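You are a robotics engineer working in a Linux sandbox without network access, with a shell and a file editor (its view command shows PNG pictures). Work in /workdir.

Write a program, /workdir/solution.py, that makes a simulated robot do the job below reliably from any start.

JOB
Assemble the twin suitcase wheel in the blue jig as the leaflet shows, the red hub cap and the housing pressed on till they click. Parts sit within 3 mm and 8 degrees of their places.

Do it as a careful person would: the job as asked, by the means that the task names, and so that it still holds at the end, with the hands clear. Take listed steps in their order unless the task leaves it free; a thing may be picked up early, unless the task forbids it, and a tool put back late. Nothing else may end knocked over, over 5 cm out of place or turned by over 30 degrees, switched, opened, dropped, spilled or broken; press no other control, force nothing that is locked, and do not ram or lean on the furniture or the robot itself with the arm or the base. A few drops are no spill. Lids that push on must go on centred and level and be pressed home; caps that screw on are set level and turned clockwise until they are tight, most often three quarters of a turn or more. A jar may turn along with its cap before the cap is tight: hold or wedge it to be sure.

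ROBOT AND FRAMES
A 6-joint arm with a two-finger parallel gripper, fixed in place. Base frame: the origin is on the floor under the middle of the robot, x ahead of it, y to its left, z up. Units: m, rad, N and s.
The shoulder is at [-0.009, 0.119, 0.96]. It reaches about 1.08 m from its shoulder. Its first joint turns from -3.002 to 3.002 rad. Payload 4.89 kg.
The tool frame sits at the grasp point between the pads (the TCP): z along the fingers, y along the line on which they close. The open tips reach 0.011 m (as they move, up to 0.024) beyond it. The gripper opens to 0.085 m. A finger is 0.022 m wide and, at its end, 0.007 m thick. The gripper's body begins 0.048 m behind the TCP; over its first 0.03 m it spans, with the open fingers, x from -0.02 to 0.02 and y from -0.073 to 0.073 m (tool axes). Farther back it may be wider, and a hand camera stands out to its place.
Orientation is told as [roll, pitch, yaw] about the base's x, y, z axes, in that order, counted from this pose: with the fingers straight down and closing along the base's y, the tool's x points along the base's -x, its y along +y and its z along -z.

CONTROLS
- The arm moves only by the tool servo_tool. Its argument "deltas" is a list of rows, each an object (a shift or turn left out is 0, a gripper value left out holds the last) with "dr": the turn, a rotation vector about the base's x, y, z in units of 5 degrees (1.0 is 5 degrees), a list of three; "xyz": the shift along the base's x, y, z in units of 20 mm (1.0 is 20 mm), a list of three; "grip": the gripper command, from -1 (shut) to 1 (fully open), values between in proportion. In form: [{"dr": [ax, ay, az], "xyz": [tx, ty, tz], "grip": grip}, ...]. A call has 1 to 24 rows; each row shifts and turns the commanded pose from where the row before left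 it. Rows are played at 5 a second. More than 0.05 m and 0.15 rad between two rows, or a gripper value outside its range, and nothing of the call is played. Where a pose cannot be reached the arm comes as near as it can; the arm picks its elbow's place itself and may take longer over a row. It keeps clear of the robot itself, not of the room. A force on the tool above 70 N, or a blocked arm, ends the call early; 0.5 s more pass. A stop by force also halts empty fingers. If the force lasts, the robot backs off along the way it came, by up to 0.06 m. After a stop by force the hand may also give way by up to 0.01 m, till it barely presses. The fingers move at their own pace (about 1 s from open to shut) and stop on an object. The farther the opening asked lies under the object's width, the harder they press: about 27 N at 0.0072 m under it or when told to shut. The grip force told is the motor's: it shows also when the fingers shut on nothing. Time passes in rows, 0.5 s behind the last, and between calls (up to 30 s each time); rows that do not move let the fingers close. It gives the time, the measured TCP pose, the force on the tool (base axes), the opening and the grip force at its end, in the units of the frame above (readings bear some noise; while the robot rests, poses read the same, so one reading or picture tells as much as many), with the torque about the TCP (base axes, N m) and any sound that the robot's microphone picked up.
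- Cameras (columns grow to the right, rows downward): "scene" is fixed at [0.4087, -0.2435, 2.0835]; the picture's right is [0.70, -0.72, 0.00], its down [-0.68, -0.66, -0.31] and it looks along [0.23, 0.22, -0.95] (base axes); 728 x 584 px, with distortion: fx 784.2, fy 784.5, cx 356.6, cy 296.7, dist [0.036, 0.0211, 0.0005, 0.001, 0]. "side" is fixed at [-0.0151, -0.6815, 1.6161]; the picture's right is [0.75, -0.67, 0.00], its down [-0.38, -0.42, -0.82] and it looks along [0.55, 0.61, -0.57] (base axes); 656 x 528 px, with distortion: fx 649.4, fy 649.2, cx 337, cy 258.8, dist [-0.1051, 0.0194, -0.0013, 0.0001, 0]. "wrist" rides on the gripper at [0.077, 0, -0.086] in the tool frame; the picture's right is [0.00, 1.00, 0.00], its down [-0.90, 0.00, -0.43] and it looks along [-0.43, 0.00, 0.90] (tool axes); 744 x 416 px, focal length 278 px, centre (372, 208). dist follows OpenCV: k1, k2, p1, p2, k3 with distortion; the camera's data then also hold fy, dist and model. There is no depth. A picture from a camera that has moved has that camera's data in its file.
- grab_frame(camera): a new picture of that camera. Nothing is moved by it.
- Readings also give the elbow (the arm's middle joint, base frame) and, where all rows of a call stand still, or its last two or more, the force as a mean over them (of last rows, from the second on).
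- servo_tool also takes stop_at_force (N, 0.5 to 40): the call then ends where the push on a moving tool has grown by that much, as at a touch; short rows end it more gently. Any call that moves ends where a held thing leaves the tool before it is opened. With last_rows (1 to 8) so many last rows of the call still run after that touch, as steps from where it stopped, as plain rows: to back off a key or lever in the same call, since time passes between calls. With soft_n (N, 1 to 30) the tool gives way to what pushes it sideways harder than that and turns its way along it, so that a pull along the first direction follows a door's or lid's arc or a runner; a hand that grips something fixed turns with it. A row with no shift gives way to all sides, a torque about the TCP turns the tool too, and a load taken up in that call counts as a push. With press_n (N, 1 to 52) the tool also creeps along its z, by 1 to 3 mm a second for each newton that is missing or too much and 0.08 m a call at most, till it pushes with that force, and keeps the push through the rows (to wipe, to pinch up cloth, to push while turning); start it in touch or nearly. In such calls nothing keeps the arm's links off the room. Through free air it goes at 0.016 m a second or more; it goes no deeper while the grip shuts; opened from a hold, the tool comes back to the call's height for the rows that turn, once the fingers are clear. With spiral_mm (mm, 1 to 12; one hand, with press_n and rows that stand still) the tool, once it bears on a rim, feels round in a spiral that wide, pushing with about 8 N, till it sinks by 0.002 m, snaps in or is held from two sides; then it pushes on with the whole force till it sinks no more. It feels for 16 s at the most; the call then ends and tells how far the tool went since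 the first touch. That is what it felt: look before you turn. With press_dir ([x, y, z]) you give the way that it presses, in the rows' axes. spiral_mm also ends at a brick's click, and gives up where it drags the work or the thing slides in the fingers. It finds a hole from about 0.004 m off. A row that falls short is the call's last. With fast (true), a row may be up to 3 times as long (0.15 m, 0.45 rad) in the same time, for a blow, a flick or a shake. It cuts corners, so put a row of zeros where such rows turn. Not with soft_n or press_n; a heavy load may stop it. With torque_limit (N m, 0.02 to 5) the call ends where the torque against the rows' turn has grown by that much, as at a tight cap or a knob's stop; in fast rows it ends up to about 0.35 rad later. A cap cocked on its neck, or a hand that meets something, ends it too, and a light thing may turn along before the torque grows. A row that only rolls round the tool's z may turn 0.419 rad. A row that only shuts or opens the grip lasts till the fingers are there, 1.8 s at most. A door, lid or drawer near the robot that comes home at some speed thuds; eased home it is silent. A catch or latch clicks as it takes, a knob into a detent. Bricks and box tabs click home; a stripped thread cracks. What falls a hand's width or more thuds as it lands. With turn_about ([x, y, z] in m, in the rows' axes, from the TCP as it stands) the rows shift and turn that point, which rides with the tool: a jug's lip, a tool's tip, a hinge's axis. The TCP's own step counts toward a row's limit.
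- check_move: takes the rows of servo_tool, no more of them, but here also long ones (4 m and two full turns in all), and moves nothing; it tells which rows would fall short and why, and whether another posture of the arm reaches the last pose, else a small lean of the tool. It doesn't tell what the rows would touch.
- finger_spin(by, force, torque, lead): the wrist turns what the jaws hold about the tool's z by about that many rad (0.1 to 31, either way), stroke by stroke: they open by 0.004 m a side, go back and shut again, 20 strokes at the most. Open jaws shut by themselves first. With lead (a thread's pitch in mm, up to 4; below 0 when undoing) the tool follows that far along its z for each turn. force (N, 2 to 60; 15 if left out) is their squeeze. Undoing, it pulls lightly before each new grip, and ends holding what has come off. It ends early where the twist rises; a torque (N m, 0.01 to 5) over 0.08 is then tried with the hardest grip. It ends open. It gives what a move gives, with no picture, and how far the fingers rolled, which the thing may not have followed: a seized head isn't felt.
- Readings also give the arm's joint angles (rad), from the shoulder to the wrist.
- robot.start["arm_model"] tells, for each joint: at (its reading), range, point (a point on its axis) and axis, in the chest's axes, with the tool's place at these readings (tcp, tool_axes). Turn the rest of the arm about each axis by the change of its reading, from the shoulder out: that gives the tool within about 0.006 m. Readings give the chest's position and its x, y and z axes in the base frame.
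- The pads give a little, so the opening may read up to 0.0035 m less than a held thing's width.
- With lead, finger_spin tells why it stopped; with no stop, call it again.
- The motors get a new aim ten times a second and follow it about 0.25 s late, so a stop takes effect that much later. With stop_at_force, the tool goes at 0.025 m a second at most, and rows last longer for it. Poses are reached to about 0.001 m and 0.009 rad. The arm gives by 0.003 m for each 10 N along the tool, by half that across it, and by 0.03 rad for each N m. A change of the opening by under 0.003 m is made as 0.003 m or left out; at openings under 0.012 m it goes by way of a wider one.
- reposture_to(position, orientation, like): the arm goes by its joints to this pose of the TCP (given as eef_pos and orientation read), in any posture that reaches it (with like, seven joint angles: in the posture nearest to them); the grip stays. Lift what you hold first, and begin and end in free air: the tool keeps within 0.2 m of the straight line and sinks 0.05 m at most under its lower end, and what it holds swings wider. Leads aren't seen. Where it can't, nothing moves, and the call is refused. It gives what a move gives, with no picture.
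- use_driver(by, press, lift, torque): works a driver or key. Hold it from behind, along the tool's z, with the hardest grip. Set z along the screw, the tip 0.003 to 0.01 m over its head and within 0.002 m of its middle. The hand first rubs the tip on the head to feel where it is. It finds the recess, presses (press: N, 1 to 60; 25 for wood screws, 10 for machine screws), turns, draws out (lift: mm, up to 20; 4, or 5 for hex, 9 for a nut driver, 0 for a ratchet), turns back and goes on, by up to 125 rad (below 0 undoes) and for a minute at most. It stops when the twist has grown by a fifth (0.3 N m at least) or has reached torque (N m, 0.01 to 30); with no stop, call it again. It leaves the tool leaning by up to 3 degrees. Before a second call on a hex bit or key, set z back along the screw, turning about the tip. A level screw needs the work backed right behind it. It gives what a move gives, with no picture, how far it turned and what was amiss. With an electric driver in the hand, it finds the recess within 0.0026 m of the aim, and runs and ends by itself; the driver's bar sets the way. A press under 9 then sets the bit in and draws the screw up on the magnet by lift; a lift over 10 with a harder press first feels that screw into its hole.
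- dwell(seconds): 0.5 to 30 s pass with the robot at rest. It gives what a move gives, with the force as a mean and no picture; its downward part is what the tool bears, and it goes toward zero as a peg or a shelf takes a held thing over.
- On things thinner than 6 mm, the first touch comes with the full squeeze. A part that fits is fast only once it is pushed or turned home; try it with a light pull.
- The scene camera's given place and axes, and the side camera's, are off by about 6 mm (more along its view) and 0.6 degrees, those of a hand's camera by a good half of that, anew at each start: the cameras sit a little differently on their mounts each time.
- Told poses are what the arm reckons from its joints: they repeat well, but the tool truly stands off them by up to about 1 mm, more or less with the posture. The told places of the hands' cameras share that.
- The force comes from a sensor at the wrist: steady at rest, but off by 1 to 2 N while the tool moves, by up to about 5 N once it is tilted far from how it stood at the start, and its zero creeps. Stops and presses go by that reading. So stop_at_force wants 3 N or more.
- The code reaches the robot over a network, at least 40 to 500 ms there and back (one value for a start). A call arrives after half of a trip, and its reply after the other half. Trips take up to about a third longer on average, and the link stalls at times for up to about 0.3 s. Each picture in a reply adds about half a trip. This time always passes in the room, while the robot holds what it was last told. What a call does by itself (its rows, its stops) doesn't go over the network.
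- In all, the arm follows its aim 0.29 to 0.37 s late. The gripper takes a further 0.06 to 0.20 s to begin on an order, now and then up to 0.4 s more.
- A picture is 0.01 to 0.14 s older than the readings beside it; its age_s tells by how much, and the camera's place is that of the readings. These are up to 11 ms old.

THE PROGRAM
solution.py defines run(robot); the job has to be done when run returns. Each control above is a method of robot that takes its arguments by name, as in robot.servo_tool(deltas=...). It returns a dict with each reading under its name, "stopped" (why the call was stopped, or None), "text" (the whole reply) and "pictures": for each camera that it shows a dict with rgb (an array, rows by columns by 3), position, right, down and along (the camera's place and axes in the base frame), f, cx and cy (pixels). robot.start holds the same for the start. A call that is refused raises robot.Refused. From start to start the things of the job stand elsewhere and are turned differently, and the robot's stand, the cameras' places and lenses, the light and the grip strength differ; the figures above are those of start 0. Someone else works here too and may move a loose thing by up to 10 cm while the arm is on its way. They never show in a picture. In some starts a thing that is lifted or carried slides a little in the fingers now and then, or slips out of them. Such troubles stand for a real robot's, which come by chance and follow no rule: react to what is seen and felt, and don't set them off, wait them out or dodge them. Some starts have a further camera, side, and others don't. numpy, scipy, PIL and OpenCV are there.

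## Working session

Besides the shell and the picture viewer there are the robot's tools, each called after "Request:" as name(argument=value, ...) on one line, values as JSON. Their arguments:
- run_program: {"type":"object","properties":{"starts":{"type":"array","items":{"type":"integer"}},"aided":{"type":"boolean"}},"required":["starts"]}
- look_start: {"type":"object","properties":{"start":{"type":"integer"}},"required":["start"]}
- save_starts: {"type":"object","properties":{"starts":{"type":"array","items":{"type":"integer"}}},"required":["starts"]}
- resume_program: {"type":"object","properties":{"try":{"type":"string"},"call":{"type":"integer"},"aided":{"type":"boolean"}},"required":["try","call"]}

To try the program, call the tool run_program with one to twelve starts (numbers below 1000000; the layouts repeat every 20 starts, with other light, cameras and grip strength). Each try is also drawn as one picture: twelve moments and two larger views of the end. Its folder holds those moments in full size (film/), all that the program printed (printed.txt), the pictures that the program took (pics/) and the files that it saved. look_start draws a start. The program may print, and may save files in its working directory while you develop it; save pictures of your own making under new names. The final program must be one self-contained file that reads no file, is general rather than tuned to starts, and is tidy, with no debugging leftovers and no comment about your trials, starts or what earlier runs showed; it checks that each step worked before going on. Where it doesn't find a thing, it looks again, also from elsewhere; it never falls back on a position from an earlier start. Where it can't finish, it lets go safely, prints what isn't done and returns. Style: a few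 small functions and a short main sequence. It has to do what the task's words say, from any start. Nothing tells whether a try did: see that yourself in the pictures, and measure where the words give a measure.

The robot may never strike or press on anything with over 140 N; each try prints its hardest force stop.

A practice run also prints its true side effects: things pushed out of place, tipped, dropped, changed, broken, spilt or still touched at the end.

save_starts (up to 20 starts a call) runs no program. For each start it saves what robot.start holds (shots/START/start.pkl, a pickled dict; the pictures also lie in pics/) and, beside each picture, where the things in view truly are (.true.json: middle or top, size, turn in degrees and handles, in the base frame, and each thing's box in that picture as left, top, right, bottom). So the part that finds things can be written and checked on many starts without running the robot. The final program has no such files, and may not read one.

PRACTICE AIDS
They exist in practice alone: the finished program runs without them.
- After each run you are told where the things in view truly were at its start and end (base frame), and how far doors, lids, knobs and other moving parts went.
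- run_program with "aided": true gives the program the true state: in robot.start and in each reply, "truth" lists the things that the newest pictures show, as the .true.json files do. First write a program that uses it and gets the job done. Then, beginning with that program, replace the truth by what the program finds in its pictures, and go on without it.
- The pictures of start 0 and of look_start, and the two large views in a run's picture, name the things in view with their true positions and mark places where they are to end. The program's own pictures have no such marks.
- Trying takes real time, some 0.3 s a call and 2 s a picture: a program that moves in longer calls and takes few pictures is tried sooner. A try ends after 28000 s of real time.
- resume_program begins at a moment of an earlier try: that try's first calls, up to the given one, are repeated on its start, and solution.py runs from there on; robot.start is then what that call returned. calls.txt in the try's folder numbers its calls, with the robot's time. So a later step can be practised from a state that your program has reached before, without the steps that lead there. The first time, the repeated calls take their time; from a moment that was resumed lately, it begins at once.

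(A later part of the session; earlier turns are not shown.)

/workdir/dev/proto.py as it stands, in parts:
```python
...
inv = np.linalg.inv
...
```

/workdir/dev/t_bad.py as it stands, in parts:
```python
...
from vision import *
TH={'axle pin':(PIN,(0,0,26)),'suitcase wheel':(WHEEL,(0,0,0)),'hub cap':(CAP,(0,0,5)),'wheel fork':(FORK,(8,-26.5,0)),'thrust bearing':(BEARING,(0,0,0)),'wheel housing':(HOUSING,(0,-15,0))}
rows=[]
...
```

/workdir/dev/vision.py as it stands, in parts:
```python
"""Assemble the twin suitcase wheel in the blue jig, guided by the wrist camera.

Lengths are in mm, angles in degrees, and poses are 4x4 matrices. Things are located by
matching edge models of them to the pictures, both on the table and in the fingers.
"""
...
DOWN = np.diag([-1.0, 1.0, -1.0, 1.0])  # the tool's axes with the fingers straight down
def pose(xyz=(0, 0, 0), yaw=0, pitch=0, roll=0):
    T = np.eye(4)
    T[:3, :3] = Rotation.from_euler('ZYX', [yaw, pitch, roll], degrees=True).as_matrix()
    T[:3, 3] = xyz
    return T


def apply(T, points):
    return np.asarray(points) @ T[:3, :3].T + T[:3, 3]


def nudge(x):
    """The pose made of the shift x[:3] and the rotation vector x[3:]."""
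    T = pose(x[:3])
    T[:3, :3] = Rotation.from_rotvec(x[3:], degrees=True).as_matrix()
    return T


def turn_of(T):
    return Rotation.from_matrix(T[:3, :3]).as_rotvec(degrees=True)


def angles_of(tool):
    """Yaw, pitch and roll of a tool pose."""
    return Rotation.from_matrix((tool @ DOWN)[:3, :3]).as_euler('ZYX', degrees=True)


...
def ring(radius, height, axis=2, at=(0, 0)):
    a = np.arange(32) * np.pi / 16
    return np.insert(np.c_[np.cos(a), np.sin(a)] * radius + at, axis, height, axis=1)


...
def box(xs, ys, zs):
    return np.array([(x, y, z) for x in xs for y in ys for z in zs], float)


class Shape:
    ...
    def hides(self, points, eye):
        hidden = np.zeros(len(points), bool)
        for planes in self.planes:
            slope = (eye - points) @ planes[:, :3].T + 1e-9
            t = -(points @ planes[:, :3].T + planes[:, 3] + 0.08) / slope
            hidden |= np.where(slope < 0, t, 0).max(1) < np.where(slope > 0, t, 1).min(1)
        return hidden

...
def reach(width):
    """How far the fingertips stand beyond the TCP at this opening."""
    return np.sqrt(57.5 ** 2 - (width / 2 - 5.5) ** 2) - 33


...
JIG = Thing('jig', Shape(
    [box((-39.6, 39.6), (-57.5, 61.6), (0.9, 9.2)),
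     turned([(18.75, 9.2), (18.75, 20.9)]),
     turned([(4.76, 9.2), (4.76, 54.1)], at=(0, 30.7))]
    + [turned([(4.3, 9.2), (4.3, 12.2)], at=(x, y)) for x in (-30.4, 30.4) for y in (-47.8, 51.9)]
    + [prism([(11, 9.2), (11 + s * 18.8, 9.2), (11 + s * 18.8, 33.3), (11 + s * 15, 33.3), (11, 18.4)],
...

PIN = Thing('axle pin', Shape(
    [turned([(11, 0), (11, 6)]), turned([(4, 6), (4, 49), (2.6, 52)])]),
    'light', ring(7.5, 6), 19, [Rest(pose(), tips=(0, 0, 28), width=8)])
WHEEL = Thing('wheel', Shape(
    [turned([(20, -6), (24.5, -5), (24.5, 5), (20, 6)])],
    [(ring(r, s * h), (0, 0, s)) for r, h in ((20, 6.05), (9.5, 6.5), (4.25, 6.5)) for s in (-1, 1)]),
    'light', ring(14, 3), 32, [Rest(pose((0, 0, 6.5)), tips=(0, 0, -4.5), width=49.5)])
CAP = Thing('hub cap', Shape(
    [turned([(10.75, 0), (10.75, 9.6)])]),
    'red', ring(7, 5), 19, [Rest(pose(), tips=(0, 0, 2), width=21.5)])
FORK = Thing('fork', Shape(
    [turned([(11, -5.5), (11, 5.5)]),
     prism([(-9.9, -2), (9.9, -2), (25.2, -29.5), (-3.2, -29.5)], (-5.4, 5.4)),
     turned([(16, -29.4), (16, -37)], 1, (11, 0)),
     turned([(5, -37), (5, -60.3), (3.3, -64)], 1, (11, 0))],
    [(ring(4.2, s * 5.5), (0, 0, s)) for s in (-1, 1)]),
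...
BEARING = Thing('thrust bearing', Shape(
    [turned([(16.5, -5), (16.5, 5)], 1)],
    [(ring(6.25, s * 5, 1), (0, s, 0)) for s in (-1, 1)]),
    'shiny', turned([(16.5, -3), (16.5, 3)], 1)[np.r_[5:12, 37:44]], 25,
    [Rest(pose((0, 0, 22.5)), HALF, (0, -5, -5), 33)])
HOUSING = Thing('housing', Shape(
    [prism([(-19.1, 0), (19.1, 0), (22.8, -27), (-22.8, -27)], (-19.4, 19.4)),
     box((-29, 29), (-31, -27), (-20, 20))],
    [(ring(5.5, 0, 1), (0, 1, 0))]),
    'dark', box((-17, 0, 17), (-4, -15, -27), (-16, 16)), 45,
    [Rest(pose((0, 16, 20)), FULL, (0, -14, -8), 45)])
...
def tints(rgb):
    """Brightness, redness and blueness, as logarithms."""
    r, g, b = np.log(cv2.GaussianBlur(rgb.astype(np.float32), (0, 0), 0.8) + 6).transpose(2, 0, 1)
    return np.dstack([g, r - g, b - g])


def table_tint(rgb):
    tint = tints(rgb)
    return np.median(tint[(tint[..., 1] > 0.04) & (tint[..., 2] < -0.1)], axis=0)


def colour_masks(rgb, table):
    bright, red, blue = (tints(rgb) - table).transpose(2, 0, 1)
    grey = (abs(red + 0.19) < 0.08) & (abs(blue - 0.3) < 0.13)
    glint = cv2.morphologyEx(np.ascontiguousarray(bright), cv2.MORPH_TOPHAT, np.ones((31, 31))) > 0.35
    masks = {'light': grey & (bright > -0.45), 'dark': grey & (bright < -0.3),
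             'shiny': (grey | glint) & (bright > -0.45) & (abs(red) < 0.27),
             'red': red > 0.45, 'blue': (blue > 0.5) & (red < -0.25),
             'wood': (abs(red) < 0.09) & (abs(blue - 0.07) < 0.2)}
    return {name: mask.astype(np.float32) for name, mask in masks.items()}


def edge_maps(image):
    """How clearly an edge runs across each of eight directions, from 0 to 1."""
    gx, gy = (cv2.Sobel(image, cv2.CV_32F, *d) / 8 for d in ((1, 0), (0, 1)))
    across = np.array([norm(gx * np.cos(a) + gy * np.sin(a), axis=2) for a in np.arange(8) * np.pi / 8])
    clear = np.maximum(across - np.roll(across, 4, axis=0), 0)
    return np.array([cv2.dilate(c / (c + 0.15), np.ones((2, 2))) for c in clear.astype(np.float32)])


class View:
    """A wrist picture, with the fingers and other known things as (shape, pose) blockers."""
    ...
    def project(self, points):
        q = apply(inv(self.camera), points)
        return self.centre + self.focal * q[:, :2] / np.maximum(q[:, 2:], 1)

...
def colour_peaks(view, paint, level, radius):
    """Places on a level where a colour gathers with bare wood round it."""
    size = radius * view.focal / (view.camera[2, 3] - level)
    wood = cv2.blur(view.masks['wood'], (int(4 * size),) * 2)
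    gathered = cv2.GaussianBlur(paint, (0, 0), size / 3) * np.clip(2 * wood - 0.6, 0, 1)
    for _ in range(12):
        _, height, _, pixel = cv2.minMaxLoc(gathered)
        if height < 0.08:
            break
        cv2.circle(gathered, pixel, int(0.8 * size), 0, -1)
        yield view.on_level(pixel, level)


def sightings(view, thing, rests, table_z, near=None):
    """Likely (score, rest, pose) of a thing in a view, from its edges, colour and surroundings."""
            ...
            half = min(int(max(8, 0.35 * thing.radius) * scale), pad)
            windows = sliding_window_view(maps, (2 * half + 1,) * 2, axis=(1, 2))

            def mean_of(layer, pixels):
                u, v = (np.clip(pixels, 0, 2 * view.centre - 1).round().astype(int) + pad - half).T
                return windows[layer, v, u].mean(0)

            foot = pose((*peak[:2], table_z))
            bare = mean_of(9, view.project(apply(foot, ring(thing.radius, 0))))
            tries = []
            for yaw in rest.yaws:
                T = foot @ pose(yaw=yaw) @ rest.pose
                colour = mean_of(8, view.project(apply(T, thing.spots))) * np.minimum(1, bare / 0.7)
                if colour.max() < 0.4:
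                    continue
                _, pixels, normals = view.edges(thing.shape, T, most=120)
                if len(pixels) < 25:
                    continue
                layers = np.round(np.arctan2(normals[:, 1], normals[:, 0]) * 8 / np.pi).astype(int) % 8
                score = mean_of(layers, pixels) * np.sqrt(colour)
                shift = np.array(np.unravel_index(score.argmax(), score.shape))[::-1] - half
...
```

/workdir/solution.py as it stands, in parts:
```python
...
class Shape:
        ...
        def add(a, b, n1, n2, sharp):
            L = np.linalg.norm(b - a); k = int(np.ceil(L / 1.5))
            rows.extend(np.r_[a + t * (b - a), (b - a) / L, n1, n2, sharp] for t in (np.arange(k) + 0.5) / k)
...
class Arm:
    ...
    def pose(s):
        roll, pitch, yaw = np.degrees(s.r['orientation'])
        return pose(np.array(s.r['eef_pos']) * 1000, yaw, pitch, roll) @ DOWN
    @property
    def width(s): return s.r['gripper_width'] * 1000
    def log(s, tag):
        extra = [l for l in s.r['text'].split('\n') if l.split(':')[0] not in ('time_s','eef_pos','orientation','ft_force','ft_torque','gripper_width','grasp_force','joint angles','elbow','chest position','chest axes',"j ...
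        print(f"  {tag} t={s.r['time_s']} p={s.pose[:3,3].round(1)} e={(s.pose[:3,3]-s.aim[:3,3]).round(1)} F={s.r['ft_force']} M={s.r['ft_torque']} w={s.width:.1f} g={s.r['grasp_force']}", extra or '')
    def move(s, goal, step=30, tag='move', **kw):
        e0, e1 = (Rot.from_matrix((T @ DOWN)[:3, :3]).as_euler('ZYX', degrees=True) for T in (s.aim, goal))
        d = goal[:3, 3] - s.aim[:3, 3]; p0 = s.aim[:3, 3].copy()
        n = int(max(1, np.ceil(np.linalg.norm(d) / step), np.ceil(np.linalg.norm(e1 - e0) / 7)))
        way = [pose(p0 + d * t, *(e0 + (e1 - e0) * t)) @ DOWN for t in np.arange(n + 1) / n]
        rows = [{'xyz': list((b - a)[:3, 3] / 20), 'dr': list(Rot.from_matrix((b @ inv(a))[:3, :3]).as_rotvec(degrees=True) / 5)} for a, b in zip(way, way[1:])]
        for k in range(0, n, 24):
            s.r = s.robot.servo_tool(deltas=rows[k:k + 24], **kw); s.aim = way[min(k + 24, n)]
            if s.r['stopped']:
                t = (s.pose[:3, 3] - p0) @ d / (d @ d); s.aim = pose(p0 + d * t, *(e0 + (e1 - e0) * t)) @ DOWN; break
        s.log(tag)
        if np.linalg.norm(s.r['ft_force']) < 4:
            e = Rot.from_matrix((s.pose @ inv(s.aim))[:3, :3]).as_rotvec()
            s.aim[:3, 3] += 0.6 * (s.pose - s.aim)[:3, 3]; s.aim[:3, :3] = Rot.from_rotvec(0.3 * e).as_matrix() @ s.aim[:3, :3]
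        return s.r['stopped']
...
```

View /workdir/view/bad.png

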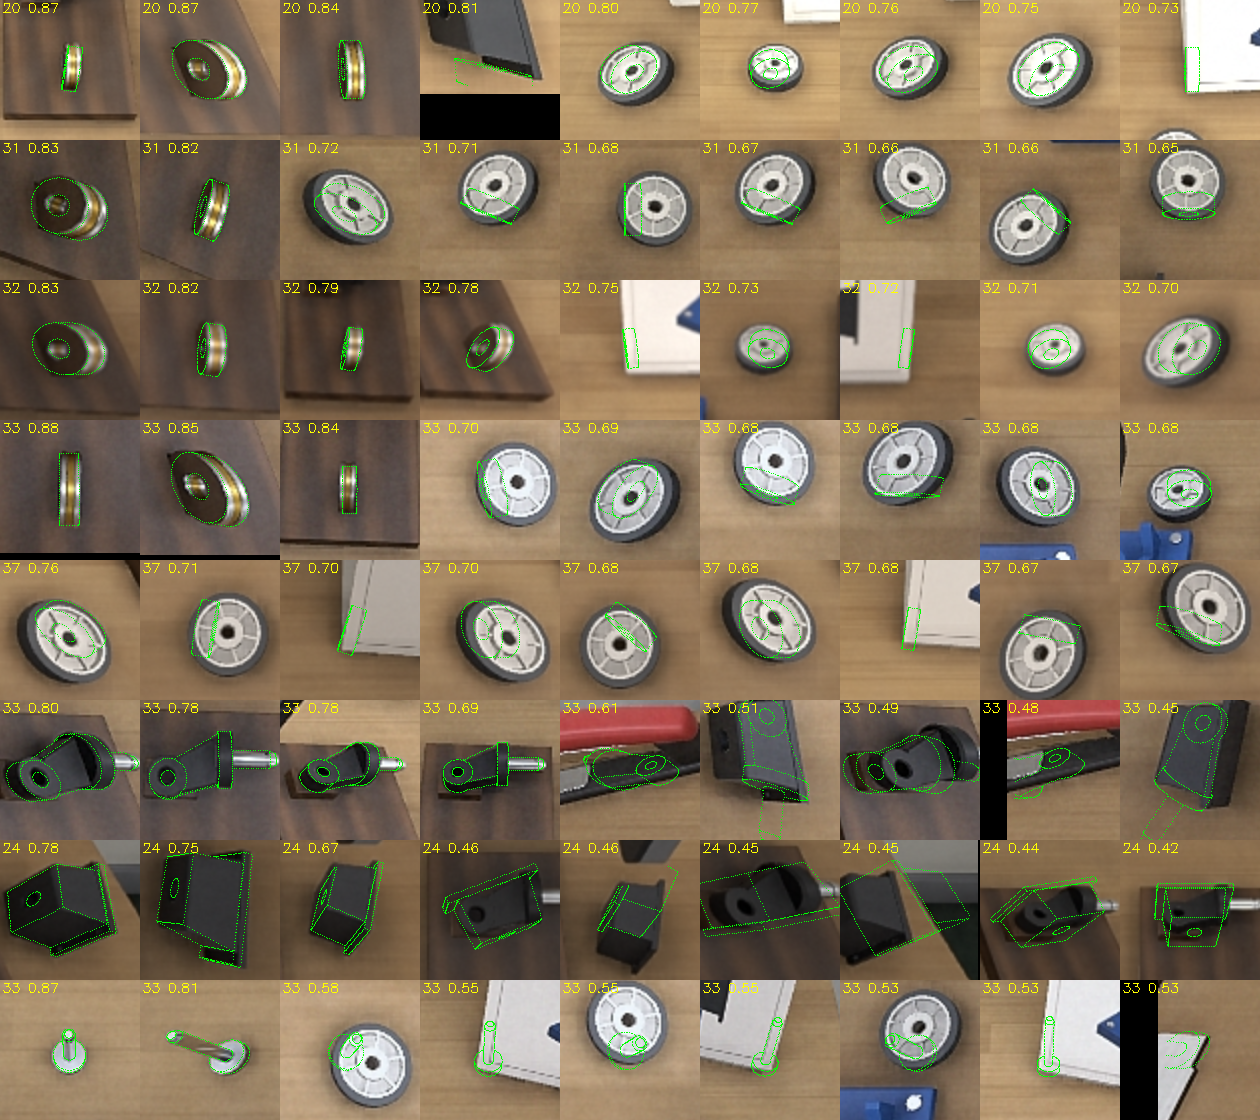

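```bash
cd /workdir; python - <<'E'
s=open('dev/vision.py').read()
a=s.index('def colour_masks'); b=s.index('def edge_maps')
s=s[:a]+'''def colour_masks(rgb, table):
    bright, red, blue = (tints(rgb) - table).transpose(2, 0, 1)
    around = tints(cv2.medianBlur(rgb, 51)) - table
    on_board = (around[..., 0] < -0.2) & (abs(around[..., 1]) < 0.1) & (around[..., 2] > 0.07)
    grey = (abs(red + 0.19) < 0.08) & (abs(blue - 0.3) < 0.13)
    masks = {'light': grey & (bright > -0.45), 'dark': grey & (bright < -0.3),
             'glint': on_board & (bright > around[..., 0] + 0.25),
             'red': red > 0.45, 'blue': (blue > 0.5) & (red < -0.25),
             'wood': (abs(red) < 0.09) & (abs(blue - 0.07) < 0.2)}
    return {name: mask.astype(np.float32) for name, mask in masks.items()}


'''+s[b:]
s=s.replace("'shiny', turned","'glint', turned")
s=s.replace("""            bare = mean_of(9, view.project(apply(foot, ring(thing.radius, 0))))
""","""            halo = apply(inv(rest.pose), ring(thing.radius, 0))
            halo = halo[~thing.shape.hides(halo, apply(inv(foot @ rest.pose), view.camera[:3, 3]))]
            bare = mean_of(9, view.project(apply(foot @ rest.pose, halo)))
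""").replace("np.minimum(1, bare / 0.7)","np.minimum(1, bare / 0.85)")
s=s.replace("if height < 0.08:","if height < 0.05:")
open('dev/vision.py','w').write(s)
t=open('dev/t_find.py').read().replace("<12 and","<20 and")
open('dev/t_find.py','w').write(t)
E
timeout 550 python dev/t_find.py
```

```text
20 jig 0.89 [771.  63.] 0 /0.35 |  pin 0.87/0.55  | heel 0.90/0.56  |  cap 0.91/0.44  | fork 0.81/0.58  | ring 0.87/0.50  | sing 0.82/0.54 
21 jig 0.85 [720.   7.] 0 /0.39 |  pin 0.92/0.52  | heel 0.89/0.55  |  cap 0.89/0.39  | fork 0.75/0.47  | ring 0.86/0.45  | sing 0.71/0.47 
22 jig 0.86 [771. 110.] 0 /0.37 |  pin 0.86/0.56  | heel 0.90/0.50  |  cap 0.91/0.46  | fork 0.73/0.55  | ring 0.88/0.60  | sing 0.74/0.51 
23 jig 0.83 [723.  64.] 0 /0.35 |  pin 0.85/0.61  | heel 0.87/0.48  |  cap 0.87/0.34  | fork 0.70/0.50  | ring 0.82/0.55  | sing 0.77/0.45 
24 jig 0.84 [718.  14.] 0 /0.42 |  pin 0.87/0.49  | heel 0.89/0.49  |  cap 0.89/0.42  | fork 0.78/0.55  | ring 0.86/0.59  | sing 0.78/0.46 
25 jig 0.83 [718. 168.] 0 /0.37 |  pin 0.88/0.51  | heel 0.87/0.52  |  cap 0.86/0.45  | fork 0.78/0.50  | ring 0.82/0.66  | sing 0.77/0.44 
26 jig 0.81 [670.  54.] 0 /0.43 |  pin 0.85/0.48  | heel 0.89/0.52  |  cap 0.88/0.35  | fork 0.73/0.52  | ring 0.82/0.57  | sing 0.72/0.45 
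27 jig 0.81 [673. 109.] 0 /0.59 |  pin 0.85/0.46  | heel 0.87/0.43  |  cap 0.88/0.41  | fork 0.74/0.55  | ring 0.89/0.59  | sing 0.67/0.47 
28 jig 0.80 [674. -37.] 0 /0.63 |  pin 0.83/0.48  | heel 0.89/0.52  |  cap 0.88/0.41  | fork 0.71/0.50  | ring 0.80/0.47  | sing 0.77/0.49 
29 jig 0.85 [670.  56.] 0 /0.56 |  pin 0.91/0.51  | heel 0.90/0.55  |  cap 0.89/0.41  | fork 0.75/0.57  | ring 0.84/0.57  | sing 0.79/0.49 
30 jig 0.85 [767. -39.] 0 /0.37 |  pin 0.90/0.51  | heel 0.91/0.52  |  cap 0.91/0.51  | fork 0.73/0.55  | ring 0.84/0.52  | sing 0.78/0.47 
31 jig 0.86 [714.   3.] 0 /0.41 |  pin 0.84/0.56  | heel 0.90/0.55  |  cap 0.90/0.44  | fork 0.80/0.56  | ring 0.91/0.53  | sing 0.80/0.47 
32 jig 0.84 [766.   7.] 0 /0.32 |  pin 0.81/0.50  | heel 0.88/0.51  |  cap 0.89/0.42  | fork 0.74/0.53  | ring 0.83/0.78  | sing 0.73/0.43 
33 jig 0.88 [716.  56.] 0 /0.51 |  pin 0.87/0.53  | heel 0.92/0.56  |  cap 0.90/0.48  | fork 0.80/0.61  | ring 0.87/0.60  | sing 0.79/0.50 
34 jig 0.82 [670. 102.] 0 /0.50 |  pin 0.90/0.52  | heel 0.88/0.49  |  cap 0.88/0.39  | fork 0.72/0.43  | ring 0.82/0.62  | sing 0.76/0.46 
35 jig 0.84 [721. -43.] 0 /0.34 |  pin 0.90/0.52  | heel 0.89/0.63  |  cap 0.90/0.49  | fork 0.71/0.56  | ring 0.83/0.46  | sing 0.63/0.49 
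36 jig 0.84 [772. 110.] 0 /0.33 |  pin 0.82/0.53  | heel 0.87/0.54  |  cap 0.89/0.45  | fork 0.69/0.51  | ring 0.79/0.55  | sing 0.75/0.45 
37 jig 0.88 [670.  12.] 0 /0.39 |  pin 0.89/0.53  | heel 0.90/0.53  |  cap 0.89/0.43  | fork 0.76/0.61  | ring 0.85/0.55  | sing 0.76/0.61 
38 jig 0.85 [667. 111.] 0 /0.55 |  pin 0.92/0.51  | heel 0.90/0.45  |  cap 0.90/0.40  | fork 0.73/0.47  | ring 0.93/0.58  | sing 0.66/0.44 
39 jig 0.86 [671. 116.] 0 /0.70 |  pin 0.92/0.51  | heel 0.88/0.48  |  cap 0.89/0.39  | fork 0.78/0.45  | ring 0.84/0.61  | sing 0.70/0.45 
140.7382481098175
```

```bash
cd /workdir; cat > dev/robot.py <<'E'


# ---------------------------------------------------------------- the arm

class Arm:
    """The robot, with the pose it was last sent to and what it has heard."""

    def __init__(self, robot):
        self.robot, self.reading, self.snapped = robot, robot.start, False
        self.aim = self.tool

    @property
    def tool(self):
        roll, pitch, yaw = np.degrees(self.reading['orientation'])
        return pose(np.array(self.reading['eef_pos']) * 1000, yaw, pitch, roll) @ DOWN

    @property
    def width(self):
        return self.reading['gripper_width'] * 1000

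    def call(self, control, **arguments):
        self.reading = getattr(self.robot, control)(**arguments)
        heard = [line for line in self.reading['text'].splitlines() if line.startswith('heard')]
        self.snapped |= any('snap' in line or 'click' in line for line in heard)
        return self.reading['stopped']

    def move(self, goal, step=30, **options):
        """Go straight to a pose. Returns why the move was stopped, or None."""
        start, angles = self.aim[:3, 3], angles_of(self.aim)
        shift, turn = goal[:3, 3] - start, angles_of(goal) - angles
        count = int(max(norm(shift) / step, norm(turn) / 7)) + 1
        way = [pose(start + shift * t, *(angles + turn * t)) @ DOWN for t in np.linspace(0, 1, count + 1)]
        rows = [{'xyz': list((b - a)[:3, 3] / 20), 'dr': list(turn_of(b @ inv(a)) / 5)}
                for a, b in zip(way, way[1:])]
        for first in range(0, count, 24):
            stopped = self.call('servo_tool', deltas=rows[first:first + 24], **options)
            if stopped:
                t = np.clip((self.tool[:3, 3] - start) @ shift / (shift @ shift + 1e-9), 0, 1)
                goal = pose(start + shift * t, *(angles + turn * t)) @ DOWN
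                break
        self.aim = goal.copy()
        if norm(self.reading['ft_force']) < 4:
            # The rows are relative, so the reckoned aim is drawn toward the readings.
            self.aim[:3, 3] += 0.6 * (self.tool - goal)[:3, 3]
            self.aim[:3, :3] = nudge(np.r_[0, 0, 0, 0.3 * turn_of(self.tool @ inv(goal))])[:3, :3] @ goal[:3, :3]
        return stopped

    def settle(self, goal):
        for _ in range(4):
            if self.move(goal) or norm((self.tool - goal)[:3, 3]) < 0.6:
                break

    def rise(self, z):
        if z > self.aim[2, 3] + 1:
            return self.move(pose((0, 0, z - self.aim[2, 3])) @ self.aim, 15)

    def travel(self, goal, z):
        """Go up to height z, across, and down to the goal."""
        above = pose((0, 0, max(0, z - goal[2, 3]))) @ goal
        return self.rise(z) or self.move(above) or (z > goal[2, 3] and self.move(goal, 15))

    def grip(self, width):
        self.call('servo_tool', deltas=[{'grip': float(np.clip(width / 42.5 - 1, -1, 1))}])

    def press(self, direction, force):
        """Push with a set force, and come back."""
        start = self.tool
        self.call('servo_tool', deltas=[{}] * 8, press_n=force, press_dir=list(direction))

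    def picture(self):
        self.call('dwell', seconds=0.5)
        return self.robot.grab_frame(camera='wrist')['pictures']['wrist']


# ---------------------------------------------------------------- finding things

class Trouble(Exception):
    """Something that keeps a step from being done."""


class Bench:
    """What is known of the table: the jig, the parts seated in it, and the latest overviews."""

    def __init__(self, arm):
        self.arm, self.table, self.mount = arm, None, np.eye(4)
        self.jig, self.fixed, self.overviews = pose((720, 60, 740)), [], {}

    @property
    def z(self):
        return self.jig[2, 3]

    def look(self):
        picture = self.arm.picture()
        if self.table is None:
            self.table = table_tint(picture['rgb'])
        return View(picture, self.arm.tool, self.arm.width, self.table, self.mount, self.fixed)

    def look_at(self, point, yaw, pitch, distance):
        tool = pose(yaw=yaw, pitch=pitch) @ DOWN
        sight = np.array((77, 0, -87)) + distance * np.array((-0.43, 0, 0.903))
        self.arm.travel(pose(point - apply(tool, sight)) @ tool, self.z + 100)
        return self.look()

    def look_down(self, point, yaw=0):
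        self.arm.travel(pose((*point[:2], self.z + 105), yaw) @ DOWN, self.z + 105)
        return self.look()

    def overview(self, offset):
        if offset not in self.overviews:
            self.arm.travel(pose(self.jig[:3, 3] + (*offset, 290)) @ DOWN, self.z + 290)
            self.overviews[offset] = self.look()
        self.overviews[offset].blockers[1:] = self.fixed
        return self.overviews[offset]


NEAR_VIEWS = [(-130, 120), (70, 120), (70, -170), (-130, -170)]
FAR_VIEWS = [(-250, -30), (-130, -380), (70, -380), (0, -30), (70, 350), (-130, 350)]


def candidates(bench, thing):
    """Likely (rest, pose) of a thing, best first; when they run out, it looks again and farther."""
    for offsets in (NEAR_VIEWS, NEAR_VIEWS, FAR_VIEWS):
        found = [hit for offset in offsets for hit in sightings(bench.overview(offset), thing, thing.rests, bench.z)]
        tried = []
        for score, rest, T in sorted(found, key=lambda hit: -hit[0]):
            if score > 0.6 and len(tried) < 2 and all(norm((T - other)[:2, 3]) > 40 for other in tried):
                tried.append(T)
                yield rest, T
        bench.overviews.clear()


def close_look(bench, view, thing, near):
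    hits = sightings(view, thing, thing.rests, bench.z, near)
    return hits[0][1:] if hits and hits[0][0] > 0.55 else (None, None)


def find_jig(bench):
    """Locate the jig, and use it to measure how the wrist camera sits on its mount."""
    for _, guess in candidates(bench, JIG):
        middle = apply(guess, (0, 0, 20))
        views = [bench.look_at(middle, 0, 10, 220)]
        rest, guess = close_look(bench, views[0], JIG, middle)
        if rest is None:
            continue
        middle = apply(guess, (0, 0, 20))
        views += [bench.look_at(middle, yaw, pitch, 170)
                  for yaw, pitch in ((90, 0), (60, -25), (0, -25), (-60, -25), (-90, 0))]
        jig, mount, quality = fit(views, JIG.shape, guess, guess, (10, 10, 10, 0.05, 0.05, 5),
                                  (12, 10, 8, 5, 3, 2, 1.5, 1.5), (4, 4, 4, 0.4, 0.4, 0.4))
        if quality > 0.45:
            bench.jig, bench.mount = jig, mount
            bench.fixed.append((JIG.shape, jig))
            return
    raise Trouble('the jig was not found')


def grasp_pose(rest, T):
    """The tool's pose for taking a thing that lies at T."""
    return T @ pose(np.add(rest.tips, (0, 0, reach(rest.width))), yaw=-90) @ DOWN


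def freest_turn(view, rest, T, table_z):
    """Turn a round thing's pose so that the fingers come down on bare wood."""
    prints = box((-14, 0, 14), np.outer((-1, 1), rest.width / 2 + np.array((6, 12, 18, 24, 32))).ravel(), [0])
    wood = np.maximum(view.masks['wood'], 0)

    def crowding(yaw):
        pixels = view.project(apply(pose((*T[:2, 3], table_z + 5), yaw), prints))
        u, v = np.clip(pixels, 0, 2 * view.centre - 1).astype(int).T
        return 1 - wood[v, u].mean() + abs(yaw) / 1000

    return pose(T[:3, 3], min(range(-90, 91, 15), key=crowding) + 90)


def locate(bench, thing):
    """Find a loose part and measure it from close by. The hand ends up above it."""
    for _, T in candidates(bench, thing):
        middle = apply(T, thing.spots.mean(0))
        first = bench.look_down(middle + (-30, 40, 0))
        rest, T = close_look(bench, first, thing, middle)
        if rest is None:
            continue
        if len(rest.yaws) == 1:
            T = freest_turn(first, rest, T, bench.z)
        tool = grasp_pose(rest, T)
        second = bench.look_down(tool[:3, 3], angles_of(tool)[0])
        freedom = (10, 10, 0.5, 0, 0, 10 * (len(rest.yaws) > 1))
        T, _, quality = fit([first, second], thing.shape, T, pose(T[:3, 3]), freedom, (8, 5, 3, 2, 1.5))
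        if quality > 0.45:
            return rest, T
    raise Trouble(f'the {thing.name} was not found')


# ---------------------------------------------------------------- handling a part

@dataclass
class Step:
    thing: Thing
    seat: tuple                 # the part's place in the jig
    way: tuple                  # the direction in which it goes on
    travel: float               # how far before its seat it is still clear
    clicks: bool = False


DOWNWARD, ALONG_STEM = (0, 0, -1), (0, 1, 0)
STEPS = [Step(PIN, (0, 0, 16), DOWNWARD, 11),
         Step(WHEEL, (0, 0, 28.5), DOWNWARD, 52),
         Step(FORK, (0, 0, 41), DOWNWARD, 39),
         Step(WHEEL, (0, 0, 53.5), DOWNWARD, 27),
         Step(CAP, (0, 0, 61.5), DOWNWARD, 13, clicks=True),
         Step(BEARING, (11, -42, 41), ALONG_STEM, 33),
         Step(HOUSING, (11, -47, 41), ALONG_STEM, 23, clicks=True)]


def pick(bench, thing):
    """Take a part. Returns how it lay and its pose in the tool's frame, or None for a miss."""
    arm = bench.arm
    rest, T = locate(bench, thing)
    tool = grasp_pose(rest, T)
    arm.grip(rest.width + 16)
    arm.settle(pose((0, 0, 55)) @ tool)
    if arm.move(tool, 5, stop_at_force=6):
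        return None
    arm.grip(0)
    if abs(arm.width - rest.width) > 2.5:
        return None
    held = inv(arm.tool) @ T
    held[1, 3] -= apply(held, rest.tips)[1]
    return rest, held


def in_hand(bench, thing, held):
    view = bench.look()
    frame = view.tool @ pose((0, 0, 12))
    tight, _, q1 = fit([view], thing.shape, view.tool @ held, frame, (1, 0.7, 0.1, 0.1, 0.1, 1), (4, 3, 2, 1.5))
    loose, _, q2 = fit([view], thing.shape, view.tool @ held, frame, (4, 0.7, 4, 0.3, 8, 1), (12, 8, 5, 3, 2, 1.5))
    return inv(view.tool) @ (loose if q2 > q1 + 0.1 else tight)


def put_on(bench, step, rest, held):
    arm, thing = bench.arm, step.thing
    seat, way = bench.jig @ pose(step.seat), bench.jig[:3, :3] @ step.way
    entry = pose(-step.travel * way) @ seat
    z = bench.z + 85 + apply(held, thing.shape.points)[:, 2].max()
    if arm.move(pose((0, 0, 15)) @ arm.aim, 5) or arm.rise(z):
        return False
    held = in_hand(bench, thing, held)
    if arm.travel(entry @ inv(held), z):
        return False
    held = in_hand(bench, thing, held)
    arm.settle(entry @ inv(held))
    arm.move(pose(3 * way) @ seat @ inv(held), 2, stop_at_force=6)
    short = (seat - arm.tool @ held)[:3, 3] @ way
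    print('short', round(short, 1))
    arm.grip(rest.width + 14)
    return True


def press_home(bench, step):
    """Push on the part's back with the shut fingers, harder each time, till it clicks."""
    arm = bench.arm
    seat, way = bench.jig @ pose(step.seat), bench.jig[:3, :3] @ step.way
    if step.thing is CAP:
        touch = seat @ pose((0, 0, 11), yaw=-90) @ DOWN @ pose((0, 0, -reach(0)))
    else:
        touch = seat @ pose((0, -31.5, -2), yaw=-90, pitch=10) @ DOWN @ pose((-11, 0, -reach(0)))
    arm.rise(bench.z + 110)
    arm.grip(0)
    arm.travel(pose(-6 * way) @ touch, bench.z + 110)
    arm.settle(pose(-6 * way) @ touch)
    arm.move(pose(4 * way) @ touch, 2, stop_at_force=4)
    for force in (15, 27, 38, 50):
        if not arm.snapped:
            arm.press(way, force)
    arm.aim = arm.tool
    arm.move(pose(-8 * way) @ touch, 4)


def seated(bench, step):
    seat = bench.jig @ pose(step.seat)
    view = bench.look_at(apply(bench.jig, (0, -20, 40)), 0, -15, 170)
    T, _, quality = fit([view], step.thing.shape, seat, seat, (1, 1, 1, 1, 1, 1) + 3 * abs(np.r_[step.way, 0, 0, 0]))
    return quality > 0.3


def do_step(bench, step):
    arm = bench.arm
    for _ in range(4):
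        arm.snapped = False
        taken = pick(bench, step.thing)
        if taken and put_on(bench, step, *taken):
            if step.clicks and not arm.snapped:
                press_home(bench, step)
            if seated(bench, step):
                bench.fixed.append((step.thing.shape, bench.jig @ pose(step.seat)))
                return
        arm.grip(min(85, arm.width + 14))
        arm.rise(bench.z + 105)
        bench.overviews.clear()
    raise Trouble(f'the {step.thing.name} could not be put on')


def run(robot):
    arm = Arm(robot)
    bench = Bench(arm)
    try:
        find_jig(bench)
        for step in STEPS:
            do_step(bench, step)
            arm.grip(85)
    except Trouble as trouble:
        print('Not done:', trouble)
    arm.rise(bench.z + 200)
E
cat > dev/debug.py <<'E'


# ======== debug wrapper
import pickle, sys, time
np.set_printoptions(precision=1, suppress=True, linewidth=200)
_n = [0]; _truth = [None]
_SKIP = ('time_s','eef_pos','orientation','ft_force','ft_torque','gripper_width','grasp_force','joint angles','elbow','chest position','chest axes',"joints allow a turn about the tool's z of")
_call = Arm.call
def _dcall(self, control, **a):
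    s = _call(self, control, **a); r = self.reading
    extra = [l[:150] for l in r['text'].split('\n') if l.split(':')[0] not in _SKIP and not l.startswith('mean force')]
    if control != 'dwell' or extra:
        opts = {k: v for k, v in a.items() if k != 'deltas'}
        if 'deltas' in a and 'grip' in a['deltas'][0]: opts['grip'] = round((a['deltas'][0]['grip'] + 1) * 42.5)
        print(f"  {'mv' if not (opts or extra) else 'do'} {sys._getframe(2).f_code.co_name} {opts or ''} t={r['time_s']} p={self.tool[:3,3]} a={angles_of(self.tool)} F={r['ft_force']} w={self.width:.1f}", extra or '')
    return s
Arm.call = _dcall
def _dpicture(self):
    self.call('dwell', seconds=0.5)
    r = self.robot.grab_frame(camera='wrist'); _truth[0] = r.get('truth')
    return r['pictures']['wrist']
Arm.picture = _dpicture
_View = View.__init__
def _dview(self, picture, tool, width, table, mount, blockers=()):
    _View(self, picture, tool, width, table, mount, blockers); _n[0] += 1; self.n = _n[0]; self.truth = _truth[0]
    pickle.dump((picture, tool, width, table, mount, [(_name(s), T) for s, T in blockers], _truth[0]), open(f'v{self.n:03d}.pkl', 'wb'))
View.__init__ = _dview
def _name(shape): return [t.name for t in (JIG, PIN, WHEEL, FORK, CAP, BEARING, HOUSING) if t.shape is shape][0]
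_TN = {'wheel': 'suitcase wheel', 'fork': 'wheel fork', 'housing': 'wheel housing'}
_C = {'axle pin': (0, 0, 26), 'hub cap': (0, 0, 5.5), 'fork': (8, -26.5, 0), 'housing': (0, -15.5, 0)}
_fit = fit
_fits = []
def fit(views, shape, guess, frame, freedom, *a, **k):
    T, m, q = _fit(views, shape, guess, frame, freedom, *a, **k); name = _name(shape); v = views[-1]
    d = inv(frame) @ T @ inv(guess) @ frame; c = apply(T, _C.get(name, (0, 0, 0)))
    tr = sorted([t for t in v.truth or [] if t['name'] == _TN.get(name, name)], key=lambda t: norm(np.array(t['centre']) * 1000 - c))
    e = f"err={c - np.array(tr[0]['centre']) * 1000} true yaw/tilt={tr[0]['yaw']}/{tr[0]['tilt']}" if tr else ''
    who = sys._getframe(1).f_code.co_name
    print(f"FIT {who} v{v.n} {name} q={q:.2f} c={c} ypr={Rotation.from_matrix(T[:3,:3]).as_euler('ZYX', degrees=True)} moved={d[:3,3]}{turn_of(d)} {e}", *([m[:3, 3], turn_of(m).round(2).tolist()] if name == 'jig' else []))
    _fits.append((who, v.n, name, T, q)); pickle.dump(_fits, open('fits.pkl', 'wb'))
    return T, m, q
_close = close_look
def close_look(bench, view, thing, near):
    hits = sightings(view, thing, thing.rests, bench.z, near)
    print('SEE', f'v{view.n}', thing.name, [(round(float(h[0]), 2), [r is h[1] for r in thing.rests].index(True)) for h in hits[:4]], 'near', near)
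    return _close(bench, view, thing, near)
E
cat > dev/build.sh <<'E'
cd /workdir; if [ "$1" = final ]; then cat dev/vision.py dev/robot.py > solution.py; else cat dev/vision.py dev/robot.py dev/debug.py > solution.py; fi; python -c "import solution"
E
cat > dev/log.sh <<'E'
sed -e "s/stopped: the force on the tool changed by as much[^]]*/FS/" $1/printed.txt | grep -v "^  mv" | cut -c1-${2:-220}
E
sh dev/build.sh
```

```text
(no output)
```

Request:
run_program(starts=[41], aided=true)

```text
start 41: the program ran to its end; ended at 127 s after 97 calls; force stops 0; side effects: none; picture: runs/010_start41/film.png
truly, at the start (base frame, m): axle pin middle [0.596, 0.167, 0.766], turned 38.0 degrees; suitcase wheel middle [0.719, 0.127, 0.746], turned 6.0 degrees; suitcase wheel middle [0.569, 0.089, 0.746], turned 79.0 degrees; wheel fork middle [0.797, -0.203, 0.768], turned 7.0 degrees; thrust bearing middle [0.715, -0.209, 0.763], turned 7.0 degrees; hub cap middle [0.625, 0.006, 0.746], turned 117.0 degrees; wheel housing middle [0.598, -0.073, 0.76], turned -20.0 degrees; roll of webbing middle [0.59, 0.455, 0.75], turned -90.0 degrees
truly, at the end (base frame, m): axle pin middle [0.613, 0.206, 0.748], turned -37.0 degrees; suitcase wheel middle [0.719, 0.127, 0.746], turned 6.0 degrees; suitcase wheel middle [0.569, 0.089, 0.746], turned 79.0 degrees; wheel fork middle [0.797, -0.203, 0.768], turned 7.0 degrees; thrust bearing middle [0.715, -0.209, 0.763], turned 7.0 degrees; hub cap middle [0.625, 0.006, 0.746], turned 117.0 degrees; wheel housing middle [0.598, -0.073, 0.76], turned -20.0 degrees; roll of webbing middle [0.59, 0.455, 0.75], turned -90.0 degrees; packet of rings middle [0.715, 0.45, 0.75], turned 4.0 degrees; white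 card box inner wall middle [0.685, 0.589, 0.741], turned to -0.0 degrees (shut 90.0, open 0.0); white card box wall top middle [0.685, 0.617, 0.741], turned to -0.0 degrees (shut 90.0, open 0.0); white card box left front ear middle [0.568, 0.646, 0.741], turned to -0.0 degrees (shut 90.0, open 0.0); white card box front wall middle [0.685, 0.646, 0.741], turned to -0.0 degrees (shut 90.0, open 0.0)
truly, parts that move: white card box inner wall turns from 90 (shut) to 0 (open) degrees: -0 at the start, -0 to -0 on the way, -0 at the end; stapler arm turns from 0 (shut) to 9 (open) degrees: -0 at the start, -0 to -0 on the way, -0 at the end; white card box wall top turns from 90 (shut) to 0 (open) degrees: -0 at the start, -0 to -0 on the way, -0 at the end; white card box right front ear turns from 90 (shut) to 0 (open) degrees: -0 at the start, -0 to -0 on the way, -0 at the end; white card box front wall turns from 90 (shut) to 0 (open) degrees: -0 at the start, -0 to -0 on the way, -0 at the end; white card box left front ear turns from 90 (shut) to 0 (open) degrees: -0 at the start, -0 to -0 on the way, -0 at the end
 747.1]
  mv travel  t=56.2 p=[596.5 166.8 845.8] a=[0.2 0.  0. ] F=[0.0, 0.3, 0.2] w=85.3 
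FIT locate v12 axle pin q=0.83 c=[596.3 166.9 766.5] ypr=[90. -0. -0.] moved=[-0.5 -0.2 -0.6][ 0. -0.  0.] err=[ 0.3 -0.1  0.5] true yaw/tilt=38.0/0
  do pick {'grip': 24} t=59.5 p=[596.6 167.1 845.9] a=[ 0.2 -0.2 -0.1] F=[-0.4, 0.3, 0.3] w=24.3 
  mv settle  t=60.4 p=[596.8 167.2 848.3] a=[ 0.2 -0.2 -0.1] F=[-0.2, 0.1, 0.1] w=24.3 
  mv settle  t=61.3 p=[596.8 167.2 848.2] a=[-0.3 -0.2 -0.1] F=[-0.4, -0.5, -0.1] w=24.3 
  do pick {'stop_at_force': 6} t=64.4 p=[596.9 166.9 793.1] a=[-0.3 -0.2 -0.1] F=[-0.3, 0.4, 0.4] w=24.3 
  do pick {'grip': 0} t=65.9 p=[596.9 166.9 793.1] a=[-0.3 -0.2 -0.1] F=[0.0, -0.1, 0.4] w=8.1 
  mv put_on  t=67.3 p=[596.8 166.7 808.1] a=[-0.3 -0.2 -0.1] F=[-0.4, 0.3, -0.8] w=8.1 
  do rise  t=68.7 p=[596.8 167.2 866.2] a=[-0.3 -0.2 -0.1] F=[-0.1, -0.2, 0.0] w=0.0 ['stopped in row 5: the held thing left the tool; the commanded pose is now the measured one']
  do do_step {'grip': 14} t=70.0 p=[596.7 167.2 866.4] a=[-0.3 -0.2 -0.1] F=[-0.4, -0.3, -0.1] w=14.0 
  mv rise  t=72.9 p=[ 596.2  166.5 1031.2] a=[-0.3 -0.2 -0.1] F=[-0.4, -0.1, 0.0] w=14.0 
  mv travel  t=74.0 p=[ 590.2  130.5 1031.8] a=[-0.3 -0.2  0. ] F=[0.0, 0.2, 0.1] w=14.0 
  mv travel  t=77.6 p=[ 791.1  130.8 1030.4] a=[-0.3  0.  -0.1] F=[0.0, 0.0, -0.5] w=14.0 
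  mv travel  t=81.7 p=[ 789.9 -160.1 1031.4] a=[ 0.2 -0.2  0.2] F=[0.0, -0.3, 0.2] w=14.0 
  mv travel  t=85.5 p=[ 590.5 -159.6 1030.6] a=[ 0.2 -0.3  0.1] F=[-0.1, -0.1, 0.1] w=14.0 
  mv travel  t=89.6 p=[ 590.6  130.9 1030.6] a=[-0.3  0.3 -0.1] F=[0.0, -0.2, -0.2] w=14.0 
  mv travel  t=93.2 p=[ 789.4  130.5 1030.7] a=[-0.3  0.4  0. ] F=[-0.1, -0.2, 0.0] w=14.0 
  mv travel  t=97.3 p=[ 789.2 -159.7 1030.8] a=[ 0.2 -0.2  0.1] F=[-0.3, 0.2, -0.3] w=14.0 
  mv travel  t=100.9 p=[ 590.4 -159.4 1030.5] a=[ 0.2 -0.4 -0. ] F=[0.0, -0.5, 0.3] w=14.0 
  mv travel  t=104.5 p=[ 469.9  -19.1 1031.5] a=[0.2 0.  0. ] F=[-0.3, 0.3, 0.2] w=14.0 
  mv travel  t=109.4 p=[ 589.  -369.4 1031.5] a=[-0.3  0.4 -0.1] F=[-0.4, 0.1, 0.2] w=14.0 
  mv travel  t=113.0 p=[ 790.7 -368.9 1031.4] a=[-0.3  0.1  0. ] F=[-0.3, 0.0, -0.1] w=14.0 
  mv travel  t=117.6 p=[ 719.9  -20.  1031.2] a=[-0.3 -0.1 -0.1] F=[-0.3, -0.1, 0.4] w=14.0 
  mv travel  t=122.4 p=[ 789.8  359.4 1031.2] a=[ 0.1  0.  -0.1] F=[-0.1, 0.1, 0.6] w=14.0 
  mv travel  t=125.9 p=[ 589.7  360.4 1030.6] a=[ 0.1 -0.2  0. ] F=[0.4, -0.3, 0.3] w=14.0 
Not done: the axle pin was not found
```

```bash
cd /workdir; sh dev/log.sh runs/010_start41 | head -12; python - <<'E'
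import pickle, cv2, numpy as np
ims=[pickle.load(open(f'runs/010_start41/v{n:03d}.pkl','rb'))[0]['rgb'][::-1,::-1,::-1] for n in (12,13)]
cv2.imwrite('view/a.png',np.hstack(ims))
print([t for t in pickle.load(open('runs/010_start41/v013.pkl','rb'))[-1] if 'pin' in t['name']])
E
```

```text
SEE v5 jig [(0.81, 0)] near [719.5   7.5 760. ]
FIT find_jig v10 jig q=0.84 c=[720.2  10.4 741.1] ypr=[ 0.1 -0.  -0. ] moved=[-1.6  4.1  1.1][-0.  -0.   0.1]  [ 2.6 -0.6  0.7] [-0.21, 0.39, 0.11]
SEE v11 axle pin [(0.79, 0)] near [597.1 161.8 747.1]
FIT locate v12 axle pin q=0.83 c=[596.3 166.9 766.5] ypr=[90. -0. -0.] moved=[-0.5 -0.2 -0.6][ 0. -0.  0.] err=[ 0.3 -0.1  0.5] true yaw/tilt=38.0/0
  do pick {'grip': 24} t=59.5 p=[596.6 167.1 845.9] a=[ 0.2 -0.2 -0.1] F=[-0.4, 0.3, 0.3] w=24.3 
  do pick {'stop_at_force': 6} t=64.4 p=[596.9 166.9 793.1] a=[-0.3 -0.2 -0.1] F=[-0.3, 0.4, 0.4] w=24.3 
  do pick {'grip': 0} t=65.9 p=[596.9 166.9 793.1] a=[-0.3 -0.2 -0.1] F=[0.0, -0.1, 0.4] w=8.1 
  do rise  t=68.7 p=[596.8 167.2 866.2] a=[-0.3 -0.2 -0.1] F=[-0.1, -0.2, 0.0] w=0.0 ['stopped in row 5: the held thing left the tool; the commanded pose is now the measured one']
  do do_step {'grip': 14} t=70.0 p=[596.7 167.2 866.4] a=[-0.3 -0.2 -0.1] F=[-0.4, -0.3, -0.1] w=14.0 
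Not done: the axle pin was not found
[{'name': 'axle pin', 'centre': [0.613, 0.206, 0.748], 'size': [0.022, 0.022, 0.052], 'yaw': -37.0, 'tilt': 99, 'foot_top_z': [0.728, 0.767]}]
```

View /workdir/view/a.png

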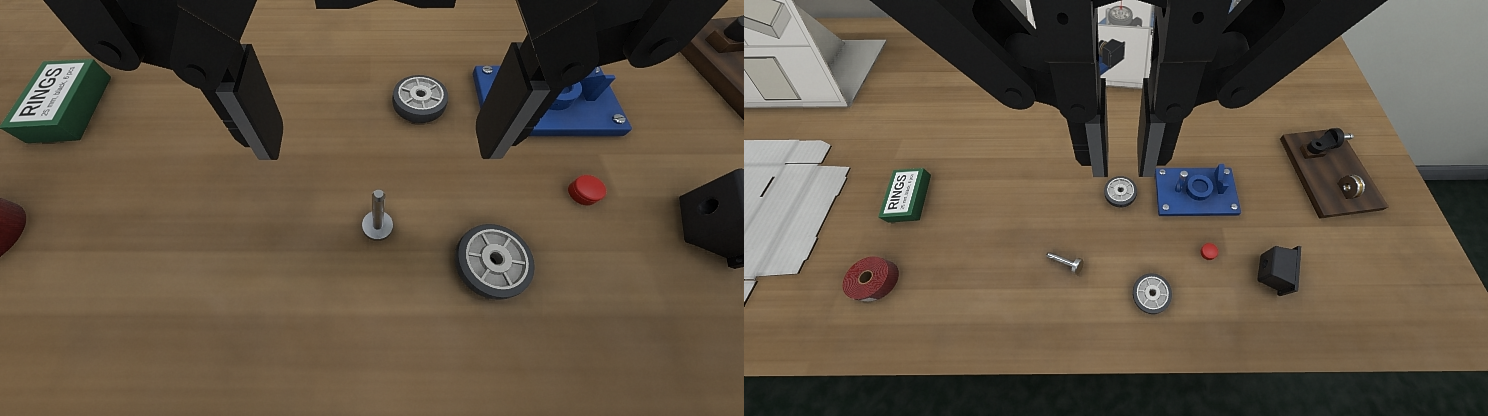

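```bash
cd /workdir; python - <<'E'
s=open('dev/debug.py').read()
s=s.replace("_n = [0];","""import builtins
def print(*a, **k):
    with open('log.txt', 'a') as f: builtins.print(*a, file=f)
    if str(a[0]).startswith(('Not done', 'Done')): builtins.print(*a)
_n = [0];""")
open('dev/debug.py','w').write(s)
E
sed -i 's#printed.txt#log.txt#' dev/log.sh; sh dev/build.sh
```

```text
(no output)
```

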